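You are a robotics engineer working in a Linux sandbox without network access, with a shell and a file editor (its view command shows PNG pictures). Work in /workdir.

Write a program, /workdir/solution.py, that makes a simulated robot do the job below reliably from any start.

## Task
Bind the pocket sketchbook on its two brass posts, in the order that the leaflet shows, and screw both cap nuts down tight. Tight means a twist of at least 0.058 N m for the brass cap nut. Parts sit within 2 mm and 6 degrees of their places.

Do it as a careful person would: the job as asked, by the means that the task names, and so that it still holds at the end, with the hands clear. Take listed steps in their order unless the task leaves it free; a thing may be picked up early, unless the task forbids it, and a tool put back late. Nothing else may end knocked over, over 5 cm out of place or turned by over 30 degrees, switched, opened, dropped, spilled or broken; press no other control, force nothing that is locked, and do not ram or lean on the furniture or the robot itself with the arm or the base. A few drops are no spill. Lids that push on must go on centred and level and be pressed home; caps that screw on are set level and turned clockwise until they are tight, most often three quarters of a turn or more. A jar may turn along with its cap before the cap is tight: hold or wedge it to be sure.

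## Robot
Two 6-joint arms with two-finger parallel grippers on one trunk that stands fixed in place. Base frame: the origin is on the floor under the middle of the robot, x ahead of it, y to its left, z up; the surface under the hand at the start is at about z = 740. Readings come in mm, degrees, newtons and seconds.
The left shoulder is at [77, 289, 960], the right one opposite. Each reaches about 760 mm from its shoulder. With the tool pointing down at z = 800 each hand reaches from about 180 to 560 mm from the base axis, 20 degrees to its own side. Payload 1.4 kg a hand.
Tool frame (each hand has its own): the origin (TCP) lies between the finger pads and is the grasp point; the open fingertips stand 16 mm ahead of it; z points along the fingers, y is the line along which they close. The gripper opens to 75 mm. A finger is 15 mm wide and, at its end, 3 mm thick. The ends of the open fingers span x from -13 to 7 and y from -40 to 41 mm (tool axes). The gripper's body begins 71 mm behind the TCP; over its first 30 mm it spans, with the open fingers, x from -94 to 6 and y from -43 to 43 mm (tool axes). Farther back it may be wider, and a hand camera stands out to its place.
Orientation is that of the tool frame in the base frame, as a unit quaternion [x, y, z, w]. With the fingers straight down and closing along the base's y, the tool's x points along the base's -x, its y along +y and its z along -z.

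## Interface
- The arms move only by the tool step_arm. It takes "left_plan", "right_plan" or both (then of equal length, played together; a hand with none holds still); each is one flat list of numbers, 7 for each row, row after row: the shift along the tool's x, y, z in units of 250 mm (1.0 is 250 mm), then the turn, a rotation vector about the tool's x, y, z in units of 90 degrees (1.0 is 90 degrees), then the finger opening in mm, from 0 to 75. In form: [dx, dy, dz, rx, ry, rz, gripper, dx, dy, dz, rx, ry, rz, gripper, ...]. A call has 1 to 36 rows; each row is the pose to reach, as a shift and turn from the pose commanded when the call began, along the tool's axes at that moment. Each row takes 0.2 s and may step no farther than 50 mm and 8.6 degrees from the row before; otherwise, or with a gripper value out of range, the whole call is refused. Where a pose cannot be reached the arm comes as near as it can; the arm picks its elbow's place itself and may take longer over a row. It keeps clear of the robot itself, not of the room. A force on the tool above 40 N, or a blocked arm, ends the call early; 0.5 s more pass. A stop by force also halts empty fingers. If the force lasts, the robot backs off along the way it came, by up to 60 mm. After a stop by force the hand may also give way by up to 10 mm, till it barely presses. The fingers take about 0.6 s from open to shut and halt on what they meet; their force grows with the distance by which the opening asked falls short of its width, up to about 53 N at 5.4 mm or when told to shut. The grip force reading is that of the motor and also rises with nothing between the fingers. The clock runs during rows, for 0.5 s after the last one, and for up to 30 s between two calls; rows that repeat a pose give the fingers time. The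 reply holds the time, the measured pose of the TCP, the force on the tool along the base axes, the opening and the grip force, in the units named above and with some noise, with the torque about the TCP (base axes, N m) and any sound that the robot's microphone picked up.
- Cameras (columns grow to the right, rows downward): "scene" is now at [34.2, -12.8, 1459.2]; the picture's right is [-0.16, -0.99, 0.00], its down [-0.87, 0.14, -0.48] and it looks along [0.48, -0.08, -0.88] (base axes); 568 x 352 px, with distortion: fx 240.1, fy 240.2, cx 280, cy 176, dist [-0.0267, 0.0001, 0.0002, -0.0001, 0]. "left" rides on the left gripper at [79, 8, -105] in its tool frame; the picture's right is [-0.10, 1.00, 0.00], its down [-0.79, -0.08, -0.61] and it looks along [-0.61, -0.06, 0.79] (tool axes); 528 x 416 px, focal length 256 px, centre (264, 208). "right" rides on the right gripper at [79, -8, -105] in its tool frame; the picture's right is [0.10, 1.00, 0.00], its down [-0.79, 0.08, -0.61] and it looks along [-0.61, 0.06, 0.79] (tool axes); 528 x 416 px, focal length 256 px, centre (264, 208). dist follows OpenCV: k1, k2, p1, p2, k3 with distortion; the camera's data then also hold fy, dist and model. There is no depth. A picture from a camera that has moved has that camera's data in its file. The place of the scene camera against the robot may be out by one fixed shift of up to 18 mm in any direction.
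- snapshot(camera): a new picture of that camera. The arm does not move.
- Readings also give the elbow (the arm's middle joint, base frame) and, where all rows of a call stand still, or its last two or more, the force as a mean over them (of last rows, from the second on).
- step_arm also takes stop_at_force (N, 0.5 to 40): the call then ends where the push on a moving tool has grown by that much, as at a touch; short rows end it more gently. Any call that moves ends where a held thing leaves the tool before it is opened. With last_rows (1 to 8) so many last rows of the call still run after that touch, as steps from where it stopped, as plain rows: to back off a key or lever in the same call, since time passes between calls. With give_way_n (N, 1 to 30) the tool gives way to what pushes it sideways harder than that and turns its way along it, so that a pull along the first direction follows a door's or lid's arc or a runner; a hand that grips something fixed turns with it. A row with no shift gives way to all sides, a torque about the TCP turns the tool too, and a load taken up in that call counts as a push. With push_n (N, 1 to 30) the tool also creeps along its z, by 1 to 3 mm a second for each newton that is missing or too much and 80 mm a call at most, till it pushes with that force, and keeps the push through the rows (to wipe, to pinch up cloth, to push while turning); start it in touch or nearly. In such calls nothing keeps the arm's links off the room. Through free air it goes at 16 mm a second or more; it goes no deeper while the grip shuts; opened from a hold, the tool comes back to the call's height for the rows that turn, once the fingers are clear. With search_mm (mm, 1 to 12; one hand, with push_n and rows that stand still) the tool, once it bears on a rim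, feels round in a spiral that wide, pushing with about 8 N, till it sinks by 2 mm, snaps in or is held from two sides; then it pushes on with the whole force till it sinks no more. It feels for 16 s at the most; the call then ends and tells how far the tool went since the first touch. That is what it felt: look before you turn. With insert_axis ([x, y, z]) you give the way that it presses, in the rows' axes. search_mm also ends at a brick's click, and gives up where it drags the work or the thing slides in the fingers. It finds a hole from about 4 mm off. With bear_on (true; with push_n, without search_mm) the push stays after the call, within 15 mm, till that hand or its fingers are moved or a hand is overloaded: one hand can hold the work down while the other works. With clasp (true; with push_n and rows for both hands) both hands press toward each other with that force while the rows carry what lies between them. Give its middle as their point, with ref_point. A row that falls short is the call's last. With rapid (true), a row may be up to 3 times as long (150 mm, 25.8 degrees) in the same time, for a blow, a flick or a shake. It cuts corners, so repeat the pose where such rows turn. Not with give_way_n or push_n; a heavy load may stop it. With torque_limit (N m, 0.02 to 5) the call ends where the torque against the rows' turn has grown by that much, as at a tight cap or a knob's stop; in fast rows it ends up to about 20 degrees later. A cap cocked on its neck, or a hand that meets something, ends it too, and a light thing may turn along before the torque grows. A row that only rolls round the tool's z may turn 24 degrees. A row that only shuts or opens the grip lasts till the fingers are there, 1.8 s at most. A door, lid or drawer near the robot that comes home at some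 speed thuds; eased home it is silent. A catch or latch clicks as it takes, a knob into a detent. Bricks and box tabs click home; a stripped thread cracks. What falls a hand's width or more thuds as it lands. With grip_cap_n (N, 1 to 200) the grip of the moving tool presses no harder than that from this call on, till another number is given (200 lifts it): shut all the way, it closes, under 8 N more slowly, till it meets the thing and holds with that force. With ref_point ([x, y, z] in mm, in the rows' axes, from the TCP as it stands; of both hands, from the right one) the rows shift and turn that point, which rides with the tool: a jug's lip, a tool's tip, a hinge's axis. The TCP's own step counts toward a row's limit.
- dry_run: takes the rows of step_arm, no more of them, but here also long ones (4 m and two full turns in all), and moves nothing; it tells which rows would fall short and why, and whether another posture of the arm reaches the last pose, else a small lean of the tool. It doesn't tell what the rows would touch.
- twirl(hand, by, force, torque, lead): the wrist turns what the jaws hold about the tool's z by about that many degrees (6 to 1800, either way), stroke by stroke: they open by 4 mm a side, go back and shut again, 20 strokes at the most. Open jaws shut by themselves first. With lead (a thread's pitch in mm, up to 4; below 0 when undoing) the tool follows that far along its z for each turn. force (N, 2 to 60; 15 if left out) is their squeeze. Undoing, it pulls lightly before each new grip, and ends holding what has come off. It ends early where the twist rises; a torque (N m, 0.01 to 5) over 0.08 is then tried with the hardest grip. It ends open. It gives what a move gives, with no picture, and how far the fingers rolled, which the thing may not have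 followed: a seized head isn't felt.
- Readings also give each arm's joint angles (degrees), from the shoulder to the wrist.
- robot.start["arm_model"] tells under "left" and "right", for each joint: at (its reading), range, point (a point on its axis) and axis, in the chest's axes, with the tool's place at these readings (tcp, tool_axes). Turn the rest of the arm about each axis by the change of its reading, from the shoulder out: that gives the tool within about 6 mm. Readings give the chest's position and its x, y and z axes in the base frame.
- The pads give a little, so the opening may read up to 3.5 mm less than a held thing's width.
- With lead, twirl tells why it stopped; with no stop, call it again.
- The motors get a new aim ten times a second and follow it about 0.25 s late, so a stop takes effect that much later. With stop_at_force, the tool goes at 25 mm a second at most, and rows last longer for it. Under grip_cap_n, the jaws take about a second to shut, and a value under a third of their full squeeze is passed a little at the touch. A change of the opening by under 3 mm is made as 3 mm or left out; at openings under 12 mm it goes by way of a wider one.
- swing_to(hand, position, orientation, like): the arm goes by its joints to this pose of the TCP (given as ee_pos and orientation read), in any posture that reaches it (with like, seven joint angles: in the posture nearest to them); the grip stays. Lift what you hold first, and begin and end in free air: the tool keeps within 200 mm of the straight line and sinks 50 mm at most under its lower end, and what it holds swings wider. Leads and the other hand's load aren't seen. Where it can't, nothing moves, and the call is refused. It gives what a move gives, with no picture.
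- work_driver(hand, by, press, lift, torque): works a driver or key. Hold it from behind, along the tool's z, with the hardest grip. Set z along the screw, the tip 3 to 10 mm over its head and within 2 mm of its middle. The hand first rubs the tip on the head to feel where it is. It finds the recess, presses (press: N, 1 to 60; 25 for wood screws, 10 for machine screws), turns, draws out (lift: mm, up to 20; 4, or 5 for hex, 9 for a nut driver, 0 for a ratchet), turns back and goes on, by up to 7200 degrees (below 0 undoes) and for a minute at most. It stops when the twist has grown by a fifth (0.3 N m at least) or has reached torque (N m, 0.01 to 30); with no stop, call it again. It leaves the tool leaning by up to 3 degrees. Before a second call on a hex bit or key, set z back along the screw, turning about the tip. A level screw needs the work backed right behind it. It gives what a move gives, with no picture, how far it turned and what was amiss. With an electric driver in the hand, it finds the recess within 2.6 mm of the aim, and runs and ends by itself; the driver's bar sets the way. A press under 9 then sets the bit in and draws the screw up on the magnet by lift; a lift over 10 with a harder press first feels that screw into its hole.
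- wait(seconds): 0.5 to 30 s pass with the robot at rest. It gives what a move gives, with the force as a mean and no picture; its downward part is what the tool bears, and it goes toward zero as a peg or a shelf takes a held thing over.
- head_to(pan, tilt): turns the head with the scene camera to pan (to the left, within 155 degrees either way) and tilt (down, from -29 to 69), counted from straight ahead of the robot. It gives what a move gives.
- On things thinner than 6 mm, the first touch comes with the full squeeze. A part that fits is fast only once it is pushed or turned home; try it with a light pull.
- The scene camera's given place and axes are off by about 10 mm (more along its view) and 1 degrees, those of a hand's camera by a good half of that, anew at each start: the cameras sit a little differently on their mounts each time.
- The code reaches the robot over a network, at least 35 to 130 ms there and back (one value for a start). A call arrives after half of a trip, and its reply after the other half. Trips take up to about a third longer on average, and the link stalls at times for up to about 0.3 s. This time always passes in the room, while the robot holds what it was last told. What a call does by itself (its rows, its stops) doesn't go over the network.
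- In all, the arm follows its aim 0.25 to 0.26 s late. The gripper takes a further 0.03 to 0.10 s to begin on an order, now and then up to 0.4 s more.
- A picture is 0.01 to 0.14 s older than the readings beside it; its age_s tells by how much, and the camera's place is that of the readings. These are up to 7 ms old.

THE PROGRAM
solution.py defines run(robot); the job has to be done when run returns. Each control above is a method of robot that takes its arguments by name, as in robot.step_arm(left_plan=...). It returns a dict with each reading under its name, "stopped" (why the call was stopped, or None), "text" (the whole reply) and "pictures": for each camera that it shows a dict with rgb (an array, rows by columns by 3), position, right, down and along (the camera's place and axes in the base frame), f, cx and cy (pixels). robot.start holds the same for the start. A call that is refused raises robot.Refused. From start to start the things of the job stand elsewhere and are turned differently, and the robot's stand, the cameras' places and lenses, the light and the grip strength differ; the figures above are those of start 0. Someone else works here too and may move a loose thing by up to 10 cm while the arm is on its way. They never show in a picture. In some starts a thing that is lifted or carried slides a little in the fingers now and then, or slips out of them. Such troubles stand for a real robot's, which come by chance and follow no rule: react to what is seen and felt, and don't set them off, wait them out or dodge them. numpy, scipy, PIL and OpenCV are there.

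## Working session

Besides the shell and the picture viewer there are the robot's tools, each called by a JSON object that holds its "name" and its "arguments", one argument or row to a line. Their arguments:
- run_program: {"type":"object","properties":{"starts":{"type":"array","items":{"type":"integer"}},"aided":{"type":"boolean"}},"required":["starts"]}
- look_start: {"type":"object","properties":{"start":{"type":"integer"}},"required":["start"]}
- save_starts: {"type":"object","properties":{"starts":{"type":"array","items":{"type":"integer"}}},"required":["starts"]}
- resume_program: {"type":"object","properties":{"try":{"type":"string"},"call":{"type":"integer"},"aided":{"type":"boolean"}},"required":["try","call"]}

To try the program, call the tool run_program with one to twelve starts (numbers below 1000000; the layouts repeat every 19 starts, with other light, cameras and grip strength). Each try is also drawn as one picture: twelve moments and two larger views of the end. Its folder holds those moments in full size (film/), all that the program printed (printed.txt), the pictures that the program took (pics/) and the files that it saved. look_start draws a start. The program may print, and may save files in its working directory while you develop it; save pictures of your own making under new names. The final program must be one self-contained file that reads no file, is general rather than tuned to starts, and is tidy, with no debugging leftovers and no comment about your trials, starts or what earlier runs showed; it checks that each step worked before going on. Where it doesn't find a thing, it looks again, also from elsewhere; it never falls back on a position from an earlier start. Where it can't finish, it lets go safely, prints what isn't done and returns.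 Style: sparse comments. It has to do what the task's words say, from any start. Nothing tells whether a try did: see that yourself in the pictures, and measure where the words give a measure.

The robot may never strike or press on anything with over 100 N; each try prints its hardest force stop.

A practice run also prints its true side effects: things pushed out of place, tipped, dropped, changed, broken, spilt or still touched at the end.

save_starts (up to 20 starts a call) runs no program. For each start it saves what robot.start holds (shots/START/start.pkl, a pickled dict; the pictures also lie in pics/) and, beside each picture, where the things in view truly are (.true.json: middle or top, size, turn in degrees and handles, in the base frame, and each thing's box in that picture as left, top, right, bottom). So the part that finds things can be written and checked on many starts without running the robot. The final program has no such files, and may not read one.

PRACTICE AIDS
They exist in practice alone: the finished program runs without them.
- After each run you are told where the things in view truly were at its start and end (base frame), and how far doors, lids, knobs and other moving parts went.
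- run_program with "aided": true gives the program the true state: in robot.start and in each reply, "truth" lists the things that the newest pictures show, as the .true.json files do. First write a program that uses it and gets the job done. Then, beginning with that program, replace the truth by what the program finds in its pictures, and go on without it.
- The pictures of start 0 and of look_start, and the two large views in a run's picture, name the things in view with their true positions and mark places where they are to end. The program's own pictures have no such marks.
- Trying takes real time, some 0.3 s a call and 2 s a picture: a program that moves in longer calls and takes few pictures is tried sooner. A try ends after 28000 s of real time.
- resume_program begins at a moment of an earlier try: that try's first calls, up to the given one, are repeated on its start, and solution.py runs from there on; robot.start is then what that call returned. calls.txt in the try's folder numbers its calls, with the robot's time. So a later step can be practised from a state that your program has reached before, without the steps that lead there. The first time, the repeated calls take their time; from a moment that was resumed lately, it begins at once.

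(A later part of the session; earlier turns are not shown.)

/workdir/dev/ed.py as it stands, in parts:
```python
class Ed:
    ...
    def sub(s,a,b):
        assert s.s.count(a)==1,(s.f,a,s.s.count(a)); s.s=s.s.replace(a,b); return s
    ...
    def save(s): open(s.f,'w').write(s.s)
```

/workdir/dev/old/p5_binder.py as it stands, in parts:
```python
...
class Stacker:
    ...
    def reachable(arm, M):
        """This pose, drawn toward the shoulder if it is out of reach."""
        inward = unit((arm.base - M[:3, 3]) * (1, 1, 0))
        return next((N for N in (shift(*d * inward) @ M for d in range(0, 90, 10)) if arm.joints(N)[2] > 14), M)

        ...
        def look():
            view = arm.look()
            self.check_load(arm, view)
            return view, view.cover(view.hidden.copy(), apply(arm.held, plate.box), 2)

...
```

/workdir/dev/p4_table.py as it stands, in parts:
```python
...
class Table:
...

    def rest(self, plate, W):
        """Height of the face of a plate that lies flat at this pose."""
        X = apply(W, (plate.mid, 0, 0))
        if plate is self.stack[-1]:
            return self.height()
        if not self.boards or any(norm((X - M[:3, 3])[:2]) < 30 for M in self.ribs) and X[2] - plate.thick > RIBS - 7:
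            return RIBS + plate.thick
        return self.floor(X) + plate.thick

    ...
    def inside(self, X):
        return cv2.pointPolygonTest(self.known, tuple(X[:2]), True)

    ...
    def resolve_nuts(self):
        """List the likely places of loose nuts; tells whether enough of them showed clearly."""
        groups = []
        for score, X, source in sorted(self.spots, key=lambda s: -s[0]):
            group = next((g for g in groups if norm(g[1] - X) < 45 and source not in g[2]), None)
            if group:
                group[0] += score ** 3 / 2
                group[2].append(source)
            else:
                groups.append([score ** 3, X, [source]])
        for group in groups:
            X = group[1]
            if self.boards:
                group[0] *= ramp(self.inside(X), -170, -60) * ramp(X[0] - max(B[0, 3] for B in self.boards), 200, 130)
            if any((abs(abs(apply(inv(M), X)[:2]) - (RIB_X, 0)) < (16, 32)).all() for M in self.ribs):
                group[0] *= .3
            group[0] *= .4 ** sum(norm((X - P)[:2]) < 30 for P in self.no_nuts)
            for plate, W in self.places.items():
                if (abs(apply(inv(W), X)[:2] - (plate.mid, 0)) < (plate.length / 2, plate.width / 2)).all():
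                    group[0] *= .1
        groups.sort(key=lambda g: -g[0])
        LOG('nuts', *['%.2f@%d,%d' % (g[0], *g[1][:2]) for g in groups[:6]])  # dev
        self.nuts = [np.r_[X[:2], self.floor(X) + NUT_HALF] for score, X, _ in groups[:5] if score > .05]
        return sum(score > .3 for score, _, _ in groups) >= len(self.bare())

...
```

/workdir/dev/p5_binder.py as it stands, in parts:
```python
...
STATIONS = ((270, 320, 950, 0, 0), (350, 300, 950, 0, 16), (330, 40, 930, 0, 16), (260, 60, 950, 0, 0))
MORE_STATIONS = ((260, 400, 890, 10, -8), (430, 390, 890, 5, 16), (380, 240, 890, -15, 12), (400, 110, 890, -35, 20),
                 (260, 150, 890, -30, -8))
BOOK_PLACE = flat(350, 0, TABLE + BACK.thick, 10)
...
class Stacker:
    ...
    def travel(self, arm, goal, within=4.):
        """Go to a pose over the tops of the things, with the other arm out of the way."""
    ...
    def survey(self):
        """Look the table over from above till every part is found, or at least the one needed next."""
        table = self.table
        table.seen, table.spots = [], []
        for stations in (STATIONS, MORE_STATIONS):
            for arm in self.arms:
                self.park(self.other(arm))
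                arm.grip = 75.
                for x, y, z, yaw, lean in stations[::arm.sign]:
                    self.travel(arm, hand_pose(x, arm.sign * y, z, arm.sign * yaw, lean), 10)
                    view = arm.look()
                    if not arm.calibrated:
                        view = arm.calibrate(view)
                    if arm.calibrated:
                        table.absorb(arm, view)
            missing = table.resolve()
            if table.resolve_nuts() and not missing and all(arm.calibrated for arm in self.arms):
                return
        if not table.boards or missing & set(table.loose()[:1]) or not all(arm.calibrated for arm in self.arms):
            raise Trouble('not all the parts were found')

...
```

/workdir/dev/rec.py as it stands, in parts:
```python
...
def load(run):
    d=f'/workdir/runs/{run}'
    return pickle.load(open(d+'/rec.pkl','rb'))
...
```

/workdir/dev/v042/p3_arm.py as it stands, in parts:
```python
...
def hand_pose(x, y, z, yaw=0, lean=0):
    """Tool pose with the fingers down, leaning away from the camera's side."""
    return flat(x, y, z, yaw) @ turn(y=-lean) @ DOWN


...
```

```bash
cd /workdir && for s in 1 7; do n=$(grep -n "DROPPED pink" runs/045_start$s/log.txt | head -1 | cut -d: -f1); echo == $s; sed -n "$n,$((n+75))p" runs/045_start$s/log.txt | grep -vE "  level|track|nuts |CKPT" | sed 's/  */ /g' | cut -c1-150 | head -44; done
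```

```text
== 1
p123 c364 TROUBLE DROPPED pink divider
p123 c364 _drop_travel < lowerings < <genexpr> < thread < stack_next < next_step < work
p131 c390 found pink divider [426. -9. 767.] 0.96
p131 c390 found white page block [ 478. -307. 763.] 1.31
p131 c390 found painted cover [497. 110. 758.] 1.26
p131 c390 found kraft page block [432. 53. 777.] 0.8
p131 c390 next pink divider [8. 0. 0. 0. 0. 0.] 0.22 6 False
p131 c390 relocate pink divider 0.18 left 70.0 [ 0. -6. 0.] to [381.72 -23.53 743. ] -100.0
p132 c392 see pink divider 1.0 1.02 [ 2.46 5.88 -0.24 -0.69 0.61 -2. ]
p132 c392 book 0.73 1.0 0.3 5 [-0.01 -0.01 0.68 -0.37 0.67 0.01]
p132 c392 posts? 0.73 [0.07 0. ]
p133 c394 see pink divider 0.97 0.85 [ 2.19 1.26 -0.58 -0.17 0.09 0.26]
p133 c394 book 0.68 0.99 0.18 5 [-0.01 -0.04 0.08 -0.28 0.76 0.01]
p133 c394 posts? 0.68 [0.06 0.02]
p133 c394 down [-1.15 0.58 -0.99 0. -0.01 0.16] [-1.6, -0.4, 0.7]
p133 c394 width 53.5 29.0
p134 c399 held 0.98 [-1.1 0.7 -0.54 0.23 -0.16 0.88]
p135 c406 held 0.94 [ 1.88 -0.09 15.45 -0.09 11.43 0.13]
p136 c411 see pink divider 0.98 1.21 [ 1.22 5.17 25.19 -2.43 5.8 0.32]
p136 c411 book 0.63 0.99 0.04 5 [-0.03 -0.02 2.25 -2.31 5.82 0.13]
p136 c411 posts? 0.63 [0.05 0.06]
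p136 c411 next pink divider [0. 0. 0. 0. 0. 0.] 6.29 3 False
p137 c414 see pink divider 0.99 1.12 [-2.26 -0.86 0.08 -0.22 0.36 0.08]
p137 c414 book 0.61 0.84 0.24 5 [-0. -0.11 2.6 -1.58 5.59 0.21]
p137 c414 posts? 0.61 [0.09 0.09]
p138 c416 see pink divider 0.94 1.1 [ 2.65 -1.52 0.04 0.05 -0.18 -0.26]
p138 c416 book 0.62 0.94 0.1 5 [-0. -0.02 2.32 -2.48 5.94 0.14]
p138 c416 posts? 0.62 [0.08 0.08]
p138 c416 down [ 0.62 0.3 -0.25 0.11 0.06 0.16] [0.2, 0.1, 0.9]
p138 c416 width 53.5 29.1
p139 c421 held 0.99 [ 0.73 0.13 -0.27 -0.13 -0.02 0.2 ]
p140 c424 book 0.35 0.29 0.43 5 [-11.9 -0.49 -16.2 0.24 0.04 4.68]
p140 c424 book 0.55 0.64 0.43 5 [10.57 -3.98 29.29 -0.01 0. -1.5 ]
p140 c424 book 0.47 0.24 0.81 5 [ -7.54 -1.31 -12.89 -0.04 0.1 7.54]
p140 c424 book 0.78 0.78 0.0 5 [-4.67 1.89 -5.1 0.01 0.06 -3.77]
p141 c426 book 0.34 0.39 0.28 5 [ 1.17 -0.67 12.36 0.03 0.04 0.91]
p141 c426 book 0.63 0.83 0.33 5 [ 9.72 0.95 15.6 -0.07 0.01 -0.36]
p141 c426 book 0.13 0.2 0.04 5 [ 0.08 8.52 -0.58 -0.03 0.03 -9.77]
p141 c426 book 0.3 0.26 0.35 5 [ 4.67 4.15 13.64 0.01 -0. -8.2 ]
p141 c426 TROUBLE the book is not where it was
p141 c426 find_book < lowerings < <genexpr> < thread < stack_next < next_step < work
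p150 c452 found pink divider [385. -95. 751.] 1.44
p150 c452 found white page block [ 478. -307. 763.] 1.26
p150 c452 found painted cover [498. 110. 757.] 1.26
== 7
p98 c296 TROUBLE DROPPED pink divider
p98 c296 _drop_travel < lowerings < <genexpr> < thread < stack_next < next_step < work
p106 c320 found kraft page block [410. 9. 763.] 1.33
p106 c320 found painted cover [405. 211. 759.] 1.34
p106 c320 found pink divider [ 443. -199. 765.] 0.86
p106 c320 found white page block [ 503. -309. 770.] 0.41
p106 c320 next pink divider [0. 0. 0. 8. 8. 8.] 0.28 3 False
p107 c323 see pink divider 0.65 0.07 [ 120.03 -0.12 -0.21 -5.04 2.28 -174.34]
p107 c323 next pink divider [8. 0. 0. 0. 0. 0.] 3.42 0 False
p107 c323 relocate pink divider 0.4 right 70.0 [ 9.42 -0. 179.75] to [268.28 6.47 743. ] -80.0
p108 c325 see pink divider 0.98 0.96 [ 107.68 0.81 0.21 -2.81 1.1 -179.83]
p108 c325 next pink divider [0. 0. 8. 8. 8. 8.] 1.5 3 False
p109 c327 see pink divider 0.95 0.96 [ 0.51 -0.16 -4.31 -0.14 -1.35 0.42]
p110 c329 see pink divider 0.9 1.08 [-0.06 -1.05 -0.48 -0.43 -0.05 -0.26]
p110 c329 down [-0.12 -0.92 0.26 0.05 0.01 0.3 ] [-0.5, -0.1, 0.6]
p110 c329 width 53.4 30.9
p111 c334 held 0.89 [ 0.13 -1.73 0.09 -0.06 0.27 0.49]
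p112 c338 book 0.4 0.48 0.3 5 [ 3.41 -20.92 4.52 0.01 0.04 5.68]
p112 c338 book 0.36 0.47 0.2 5 [ 5.74 -22.56 -1.93 -0.22 0.04 5.92]
p112 c338 TROUBLE the book is not where it was
p112 c338 find_book < lowerings < <genexpr> < thread < stack_next < next_step < work
p121 c364 found pink divider [401. 107. 752.] 1.42
p121 c364 found kraft page block [410. 8. 763.] 1.33
p121 c364 found painted cover [404. 212. 760.] 1.32
p121 c364 found white page block [ 509. -316. 765.] 0.44
p121 c364 next pink divider [0. 0. 0. 0. 0. 0.] 0.66 5 False
p122 c366 see pink divider 0.83 0.28 [ 136.13 -7.42 5.35 0.38 -1.01 -173.97]
p122 c366 next pink divider [0. 0. 0. 0. 0. 0.] 0.21 0 False
p123 c369 see pink divider 1.0 1.05 [138.03 -24.57 -5.18 -0.76 0.24 174.02]
p123 c369 book 0.73 1.0 0.3 5 [ -0.04 0.43 -13.72 -0.13 0.55 -0.21]
p123 c369 posts? 0.73 [-0.01 -0.02]
p123 c369 slide pink divider left [397.28 108.96 751.3 ] 0.32 by [ 15.69 -19.47 0. ] 8.3 0.76
p123 c369 rub 4 [-15.96 14.71 15.15] [-5.1, 3.5, 6.8]
p124 c377 see pink divider 1.0 1.16 [-3.67 6.33 7.81 -0.48 -0.01 0.07]
p124 c377 book 0.68 0.99 0.18 5 [ -0.41 0.46 -13.54 0.64 0.47 -0.07]
p124 c377 posts? 0.68 [-0.05 0.26]
p124 c377 next pink divider [0. 0. 0. 0. 0. 0.] 0.45 5 False
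p125 c379 see pink divider 0.99 1.09 [0.24 0.83 0.2 0.12 0.06 0.04]
p125 c379 book 0.67 0.99 0.14 5 [ 0.02 0.17 -14.12 0.1 0.49 -0.03]
p125 c379 posts? 0.67 [-0.02 0.3 ]
p125 c379 slide pink divider left [409.08 96.53 750.97] 0.42 by [16.18 19.06 0. ] 7.97 1.72
p125 c379 rub 4 [ -7.92 -12.55 14.51] [-2.0, -2.1, 8.0]
p126 c388 see pink divider 1.0 1.09 [ 1.44 -5.76 7.61 0.06 -0.08 -0.12]
p126 c388 book 0.7 1.0 0.2 5 [ -0.03 0.03 -14.77 0.02 0.31 0.01]
```

```bash
cd /workdir && python3 - <<'E'
import cv2,json,numpy as np
ims=[]
for n in (1,3,9,11):
    im=cv2.imread(f'shots/{n}/pics/000_scene.png'); j=json.load(open(f'shots/{n}/pics/000_scene.json'))
    if n==1: print(j)
    z=2.2
    im=cv2.resize(im[:260,:290],None,fx=z,fy=z,interpolation=cv2.INTER_CUBIC)
    P=np.array(j['position']);R=np.array([j['right'],j['down'],j['along']])
    def pr(X):
        c=R@(np.array(X,float)-P); x,y=c[:2]/c[2]; r=x*x+y*y; k=1+j['dist'][0]*r
        return (int((j['f']*x*k+j['cx'])*z),int((j['f']*y*k+j['cy'])*z))
    for x in range(200,701,100):
        for y in range(300,601,50):
            cv2.circle(im,pr((x,y,740)),3 if y%100==0 else 2,(0,0,255) if y==400 else (0,255,0) if x==400 else (255,0,0),-1)
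    cv2.putText(im,str(n),(5,20),0,.7,(0,255,255),2); ims.append(im)
cv2.imwrite('tmp/a.png',np.vstack([np.hstack(ims[:2]),np.hstack(ims[2:])]))
E
```

```text
{'position': [34.1, -19.2, 1460.2], 'right': [-0.2332, -0.9724, 0.0], 'down': [-0.8463, 0.203, -0.4925], 'along': [0.4789, -0.1149, -0.8703], 'f': 248.2, 'cx': 280.0, 'cy': 176.0, 'fy': 248.3, 'dist': [-0.0267, 0.0001, 0.0002, -0.0001, 0], 'model': 'radial', 'age_s': 0.122}
```

View /workdir/tmp/a.png

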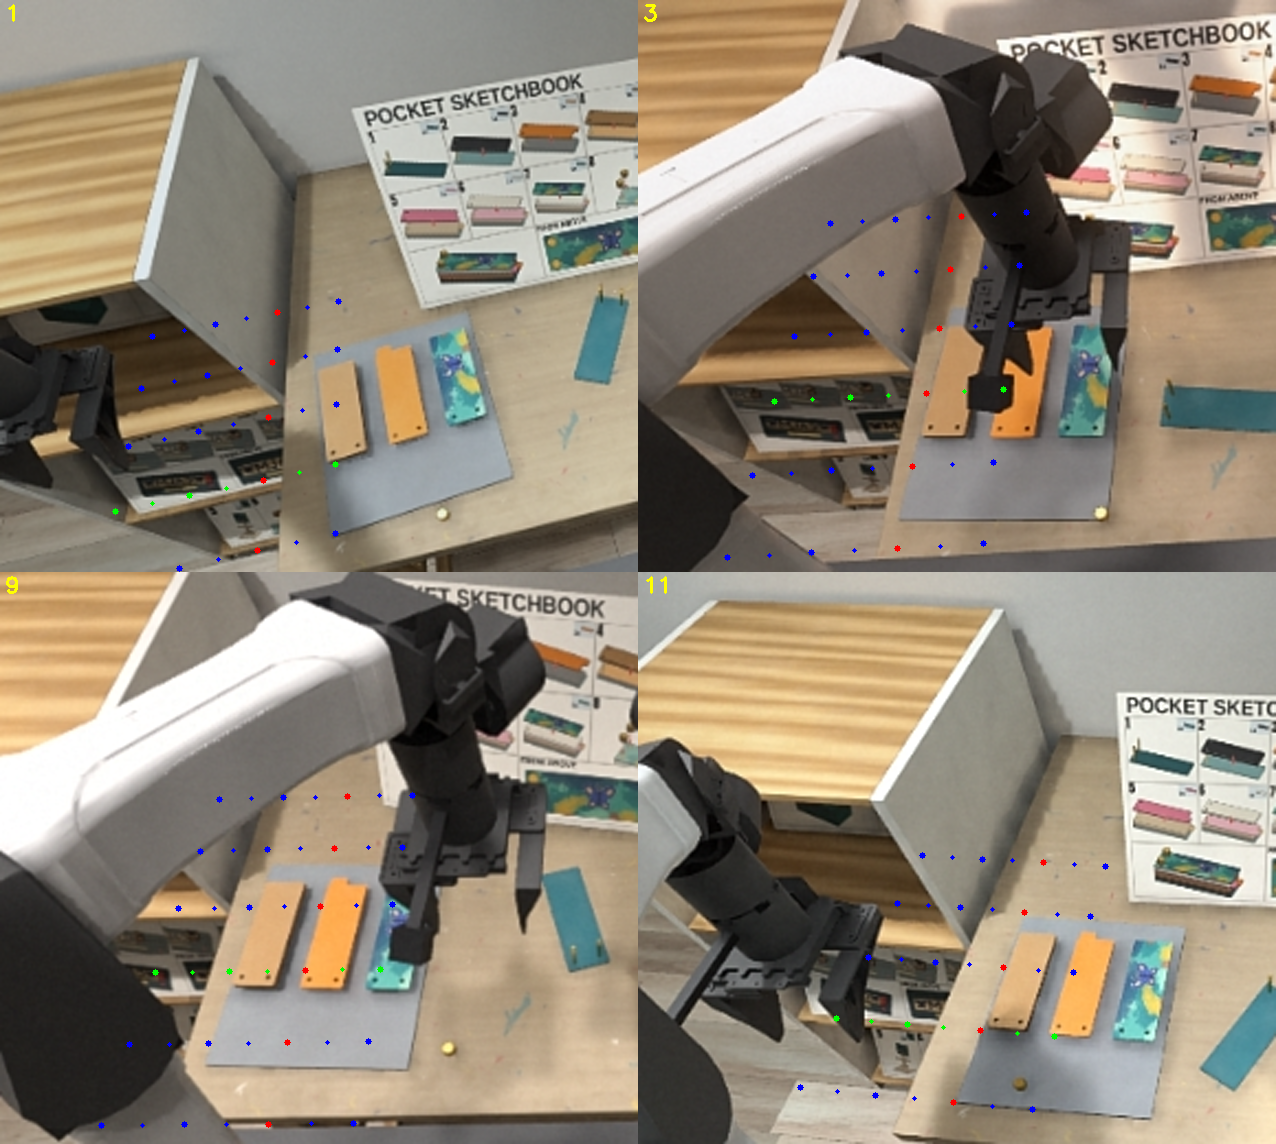

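```bash
cd /workdir && for r in runs/039_start{46,51} runs/040_start{84,89} runs/039_start43; do echo $r; grep ' nuts ' $r/log.txt | cut -d' ' -f1,4-; done; grep -h ' nuts ' runs/04[25]_*/log.txt | tr ' ' '\n' | grep @ | awk -F'[@,]' '$3>425 && $1>0.12' | sort -r | head -20 | tr '\n' ' '
```

```text
runs/039_start46
p9 1.27@419,247 0.20@533,-514 0.16@435,306 0.08@286,-89 0.08@375,505 0.06@582,264
p19 2.46@414,255 0.52@529,-517 0.32@435,306 0.16@303,-123 0.16@416,501 0.12@342,-322
runs/039_start51
p9 1.04@405,158 0.20@580,-462 0.14@460,318 0.12@234,355 0.09@294,-99 0.05@414,-115
p19 1.93@406,160 0.70@576,-470 0.23@603,321 0.21@463,256 0.19@460,318 0.18@272,-120
runs/040_start84
p9 1.03@399,227 0.22@538,-474 0.17@427,297 0.06@360,509 0.06@292,106 0.03@266,-89
p19 2.20@413,255 0.66@536,-479 0.09@348,-313 0.09@414,506 0.09@280,-149 0.08@237,419
runs/040_start89
p9 1.02@405,159 0.20@578,-460 0.14@243,358 0.05@330,336 0.05@282,-272 0.05@412,-115
p19 2.14@408,164 0.72@574,-468 0.14@243,358 0.14@246,410 0.11@306,-68 0.09@422,497
runs/039_start43
p9 0.60@272,-237 0.34@293,362 0.05@156,-76 0.04@361,478 0.03@277,527 0.02@468,297
p74 0.56@270,-252 0.39@292,365 0.11@329,-279 0.08@430,-304 0.08@330,-306 0.08@345,304
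0.16@415,501 0.16@343,481 0.16@301,467 0.16@301,466 0.16@300,468 0.15@344,481 0.15@344,480 0.15@343,481 0.15@342,482 0.15@342,481 0.15@302,469 0.15@301,468 0.15@300,468 0.15@300,467 0.14@365,460 0.14@344,479 0.14@343,481 0.14@302,467 0.14@302,467 0.14@301,468 
```

```bash
cd /workdir/dev && python3 - <<'E'
from ed import Ed
e=Ed('p5_binder.py')
e.sub("""MORE_STATIONS = ((260, 400, 890, 10, -8), (430, 390, 890, 5, 16), (380, 240, 890, -15, 12), (400, 110, 890, -35, 20),
                 (260, 150, 890, -30, -8))""","""MORE_STATIONS = ((260, 380, 890, 10, -8), (420, 380, 890, 15, 16), (380, 210, 890, -15, 12), (400, 110, 890, -35, 20),
                 (260, 150, 890, -30, -8))""")
e.sub("""                for x, y, z, yaw, lean in stations[::arm.sign]:
                    self.travel(arm, hand_pose(x, arm.sign * y, z, arm.sign * yaw, lean), 10)
                    view = arm.look()
""","""                for x, y, z, yaw, lean in stations[::arm.sign]:
                    station = hand_pose(x, arm.sign * min(y, table.span(arm.sign)), z, arm.sign * yaw, lean)
                    self.travel(arm, arm.reachable(station), 10)
                    view = arm.look()
""")
e.save()
e=Ed('p4_table.py')
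e.sub("""    def rest(self, plate, W):""","""    def span(self, sign):
        \"\"\"How far to one side a hand may go and still be over the boards, clear of the furniture.\"\"\"
        return max((sign * B[1, 3] + 35 for B in self.boards), default=320.)

    def rest(self, plate, W):""")
e.sub("""max(B[0, 3] for B in self.boards), 200, 130)
""","""max(B[0, 3] for B in self.boards), 200, 130)
                group[0] *= group[0] > .2 or self.inside(X) > -20
""")
e.save()
E
cd /workdir; for s in 4 5 9; do echo == $s; grep -E "TROUBLE|next |slide|relocate|seat " runs/045_start$s/log.txt | sed 's/  */ /g' | cut -c1-130 | tail -32; done
```

```text
== 4
p191 c554 relocate kraft page block 5.27 left 135.0 [ 0. -14. 0.] to [313.28 351.47 754. ] -80.0
p196 c573 next kraft page block [0. 0. 0. 0. 0. 0.] 0.0 3 False
p209 c608 seat kraft page block 0 0.34 [-1.31 -0.63 -0. ]
p209 c608 next pink divider [0. 0. 0. 0. 0. 0.] 0.0 3 False
p212 c618 TROUBLE DROPPED pink divider
p212 c618 _drop_travel < lowerings < <genexpr> < thread < stack_next < next_step < work
p220 c642 next pink divider [8. 8. 8. 8. 8. 8.] 7.73 5 False
p221 c645 slide pink divider right [ 455.32 -132.54 744.74] 9.74 by [33.17 30.4 0. ] 1.74 1.73
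p222 c654 next pink divider [8. 8. 8. 8. 8. 8.] 0.0 0 False
p223 c656 slide pink divider right [ 462.57 -124.08 746.06] 6.16 by [11.29 22.31 0. ] 3.06 1.4
p224 c666 next pink divider [8. 8. 8. 8. 8. 6.] 0.0 4 False
p225 c668 slide pink divider right [ 464.26 -117.43 743.15] 0.34 by [17.92 17.43 0. ] 0.15 1.21
p226 c676 next pink divider [6. 6. 6. 6. 6. 6.] 0.0 4 False
p227 c678 slide pink divider right [ 473.5 -107.56 742.81] 0.18 by [22.7 10.48 0. ] 0.0 1.19
p228 c686 next pink divider [6. 6. 6. 6. 6. 0.] 0.0 4 False
p229 c688 slide pink divider right [ 486.93 -103.21 742.74] 0.11 by [24.13 -6.55 0. ] 0.0 2.62
p230 c697 next pink divider [6. 6. 6. 6. 6. 0.] 0.0 3 False
p231 c699 slide pink divider right [ 505.07 -107.7 742.68] 0.04 by [-23.99 7.02 0. ] 0.0 2.5
p232 c707 next pink divider [6. 6. 6. 6. 6. 0.] 0.0 3 False
p232 c707 relocate pink divider 7.64 right 70.0 [ 0. -6. 0.] to [280. -52.5 743. ] 90.0
p237 c726 next pink divider [0. 0. 0. 0. 0. 0.] 0.0 3 False
p238 c731 slide pink divider left [276.28 9.57 743.95] 0.41 by [ -9.46 -23.14 0. ] 0.95 1.99
p239 c740 next pink divider [0. 0. 0. 0. 0. 0.] 0.0 3 False
p240 c745 slide pink divider right [270.84 -5.25 743.72] 0.14 by [14.55 20.33 0. ] 0.72 1.56
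p241 c754 next pink divider [0. 0. 0. 0. 0. 0.] 0.0 3 False
p242 c759 slide pink divider left [275.57 1.87 743.97] 0.49 by [ 1.34 24.96 0. ] 0.97 2.74
p243 c768 next pink divider [0. 0. 0. 0. 0. 0.] 0.0 3 False
p244 c770 slide pink divider left [279.78 17.76 743.79] 0.39 by [-16.81 -18.5 0. ] 0.79 3.06
p245 c779 next pink divider [0. 0. 0. 0. 0. 0.] 0.0 3 False
p246 c781 slide pink divider left [266.06 3.11 744.01] 0.41 by [17.68 17.67 0. ] 1.01 0.65
p247 c790 next pink divider [0. 0. 0. 0. 0. 0.] 0.0 3 False
p248 c792 slide pink divider left [280.53 14.21 744.05] 0.39 by [ -1.16 -24.97 0. ] 1.05 1.91
== 5
p47 c145 TROUBLE the fingers missed the orange divider
p47 c145 pick < stack_next < next_step < work
p55 c175 next orange divider [0.24 0.14 0.04 0. 0. 0. ] 26.38 6 False
p68 c213 seat orange divider 0 1.12 [ 1.13 -0.44 0.01]
p68 c213 next kraft page block [0. 0. 0. 0. 0. 0.] 0.0 3 False
p71 c223 TROUBLE DROPPED kraft page block
p71 c223 _drop_travel < lowerings < <genexpr> < thread < stack_next < next_step < work
p89 c270 TROUBLE not all the parts were found
p107 c310 TROUBLE not all the parts were found
p125 c350 TROUBLE not all the parts were found
p143 c390 TROUBLE not all the parts were found
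p161 c430 TROUBLE not all the parts were found
p179 c470 TROUBLE not all the parts were found
p197 c510 next kraft page block [8. 8. 8. 0. 0. 0.] 13.66 4 True
p198 c512 slide kraft page block right [409.05 11.23 755.84] 1.26 by [-15.79 68.2 0. ] 7.84 12.34
p199 c523 relocate back 3.2 left 70.0 [ 0. -6. 0.] to [347.05 -26.98 744. ] 10.0
p202 c538 next kraft page block [0. 0. 0. 0. 0. 0.] 0.94 6 False
p203 c542 next kraft page block [0. 0. 0. 0. 0. 0.] 1.3 6 True
p204 c545 slide kraft page block right [413.55 -17.96 755.71] 1.02 by [ 10.85 -69.15 0. ] 7.71 9.46
p205 c554 relocate back 3.47 right 70.0 [ 0. -16. 0.] to [347.05 3.02 744. ] 10.0
p208 c569 next kraft page block [0. 0. 0. 0. 0. 0.] 0.38 6 False
p209 c572 next kraft page block [0. 0. 0. 0. 0. 0.] 1.91 0 True
p210 c576 slide kraft page block left [415.42 13.5 754.81] 0.83 by [11.28 69.08 0. ] 6.81 11.0
p211 c585 next kraft page block [7.42 7.52 7.63 7.73 7.84 0. ] 0.33 6 False
p211 c585 relocate kraft page block 6.68 left 135.0 [ 0. -14. 0.] to [336.57 81.91 748. ] 20.0
p216 c604 TROUBLE the kraft page block is not where it was
p216 c604 see < relocate < stack_next < next_step < work
p234 c645 TROUBLE not all the parts were found
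p252 c685 TROUBLE not all the parts were found
p270 c725 TROUBLE not all the parts were found
p288 c765 TROUBLE not all the parts were found
p306 c805 TROUBLE not all the parts were found
== 9
p204 c591 relocate white page block 0.98 right 70.0 [ 9.42 -0. 179.75] to [ 321.72 -276.47 754. ] 100.0
p209 c608 next white page block [0. 0. 0. 0. 0. 0.] 0.0 3 False
p219 c637 seat white page block 0 0.51 [-0.47 0.05 0. ]
p219 c637 next painted cover [0. 0. 0. 0. 0. 0.] 0.0 6 False
p222 c647 TROUBLE DROPPED painted cover
p222 c647 _drop_travel < lowerings < <genexpr> < thread < stack_next < next_step < work
p230 c671 next painted cover [0. 0. 0. 0. 0. 0.] 15.49 0 False
p230 c671 relocate painted cover 0.23 left 70.0 [ 9.42 -0. 179.75] to [306.98 7.05 744. ] 100.0
p231 c673 TROUBLE the painted cover is not where it was
p231 c673 see < pick < relocate < stack_next < next_step < work
p239 c692 next painted cover [0. 0. 0. 0. 0. 0.] 18.62 6 False
p240 c694 TROUBLE the painted cover is not where it was
p240 c694 see < pick < stack_next < next_step < work
p248 c713 next painted cover [8. 8. 8. 8. 8. 8.] 28.9 5 False
p249 c716 slide painted cover left [426.8 67.02 771.32] 0.63 by [ 1.82 44.96 0. ] 10.0 1.47
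p250 c723 next painted cover [8. 8. 8. 8. 8. 8.] 1.64 6 False
p251 c725 slide painted cover left [425.92 63. 767.7 ] 1.39 by [ 2.3 44.94 0. ] 10.0 2.0
p252 c732 next painted cover [8. 8. 8. 8. 8. 8.] 3.35 6 True
p253 c735 TROUBLE the painted cover is not where it was
p253 c735 see < pick < stack_next < next_step < work
p261 c753 next painted cover [0. 0. 0. 0. 0. 0.] 15.05 0 False
p262 c755 slide painted cover left [410.76 91.56 819.67] 16.48 by [18.14 17.21 0. ] 10.0 0.87
p263 c762 next painted cover [0. 0. 0. 0. 0. 0.] 16.76 6 False
p264 c764 slide painted cover left [420.61 87.2 815.51] 18.67 by [ 8.52 23.5 0. ] 10.0 2.35
p265 c772 next painted cover [0. 0. 0. 0. 0. 0.] 18.27 6 False
p266 c774 next painted cover [0. 0. 0. 0. 0. 0.] 3.08 0 False
p267 c776 TROUBLE the painted cover is not where it was
p267 c776 see < slide < stack_next < next_step < work
p275 c795 next painted cover [0. 0. 0. 0. 0. 0.] 17.09 0 False
p276 c797 slide painted cover left [412.85 85. 808.46] 12.8 by [-5.94 24.28 0. ] 10.0 1.01
p277 c804 next painted cover [0. 0. 0. 0. 0. 0.] 15.5 6 False
p278 c806 slide painted cover left [422.32 79.02 798.57] 13.97 by [-8.05 23.67 0. ] 10.0 2.52
```

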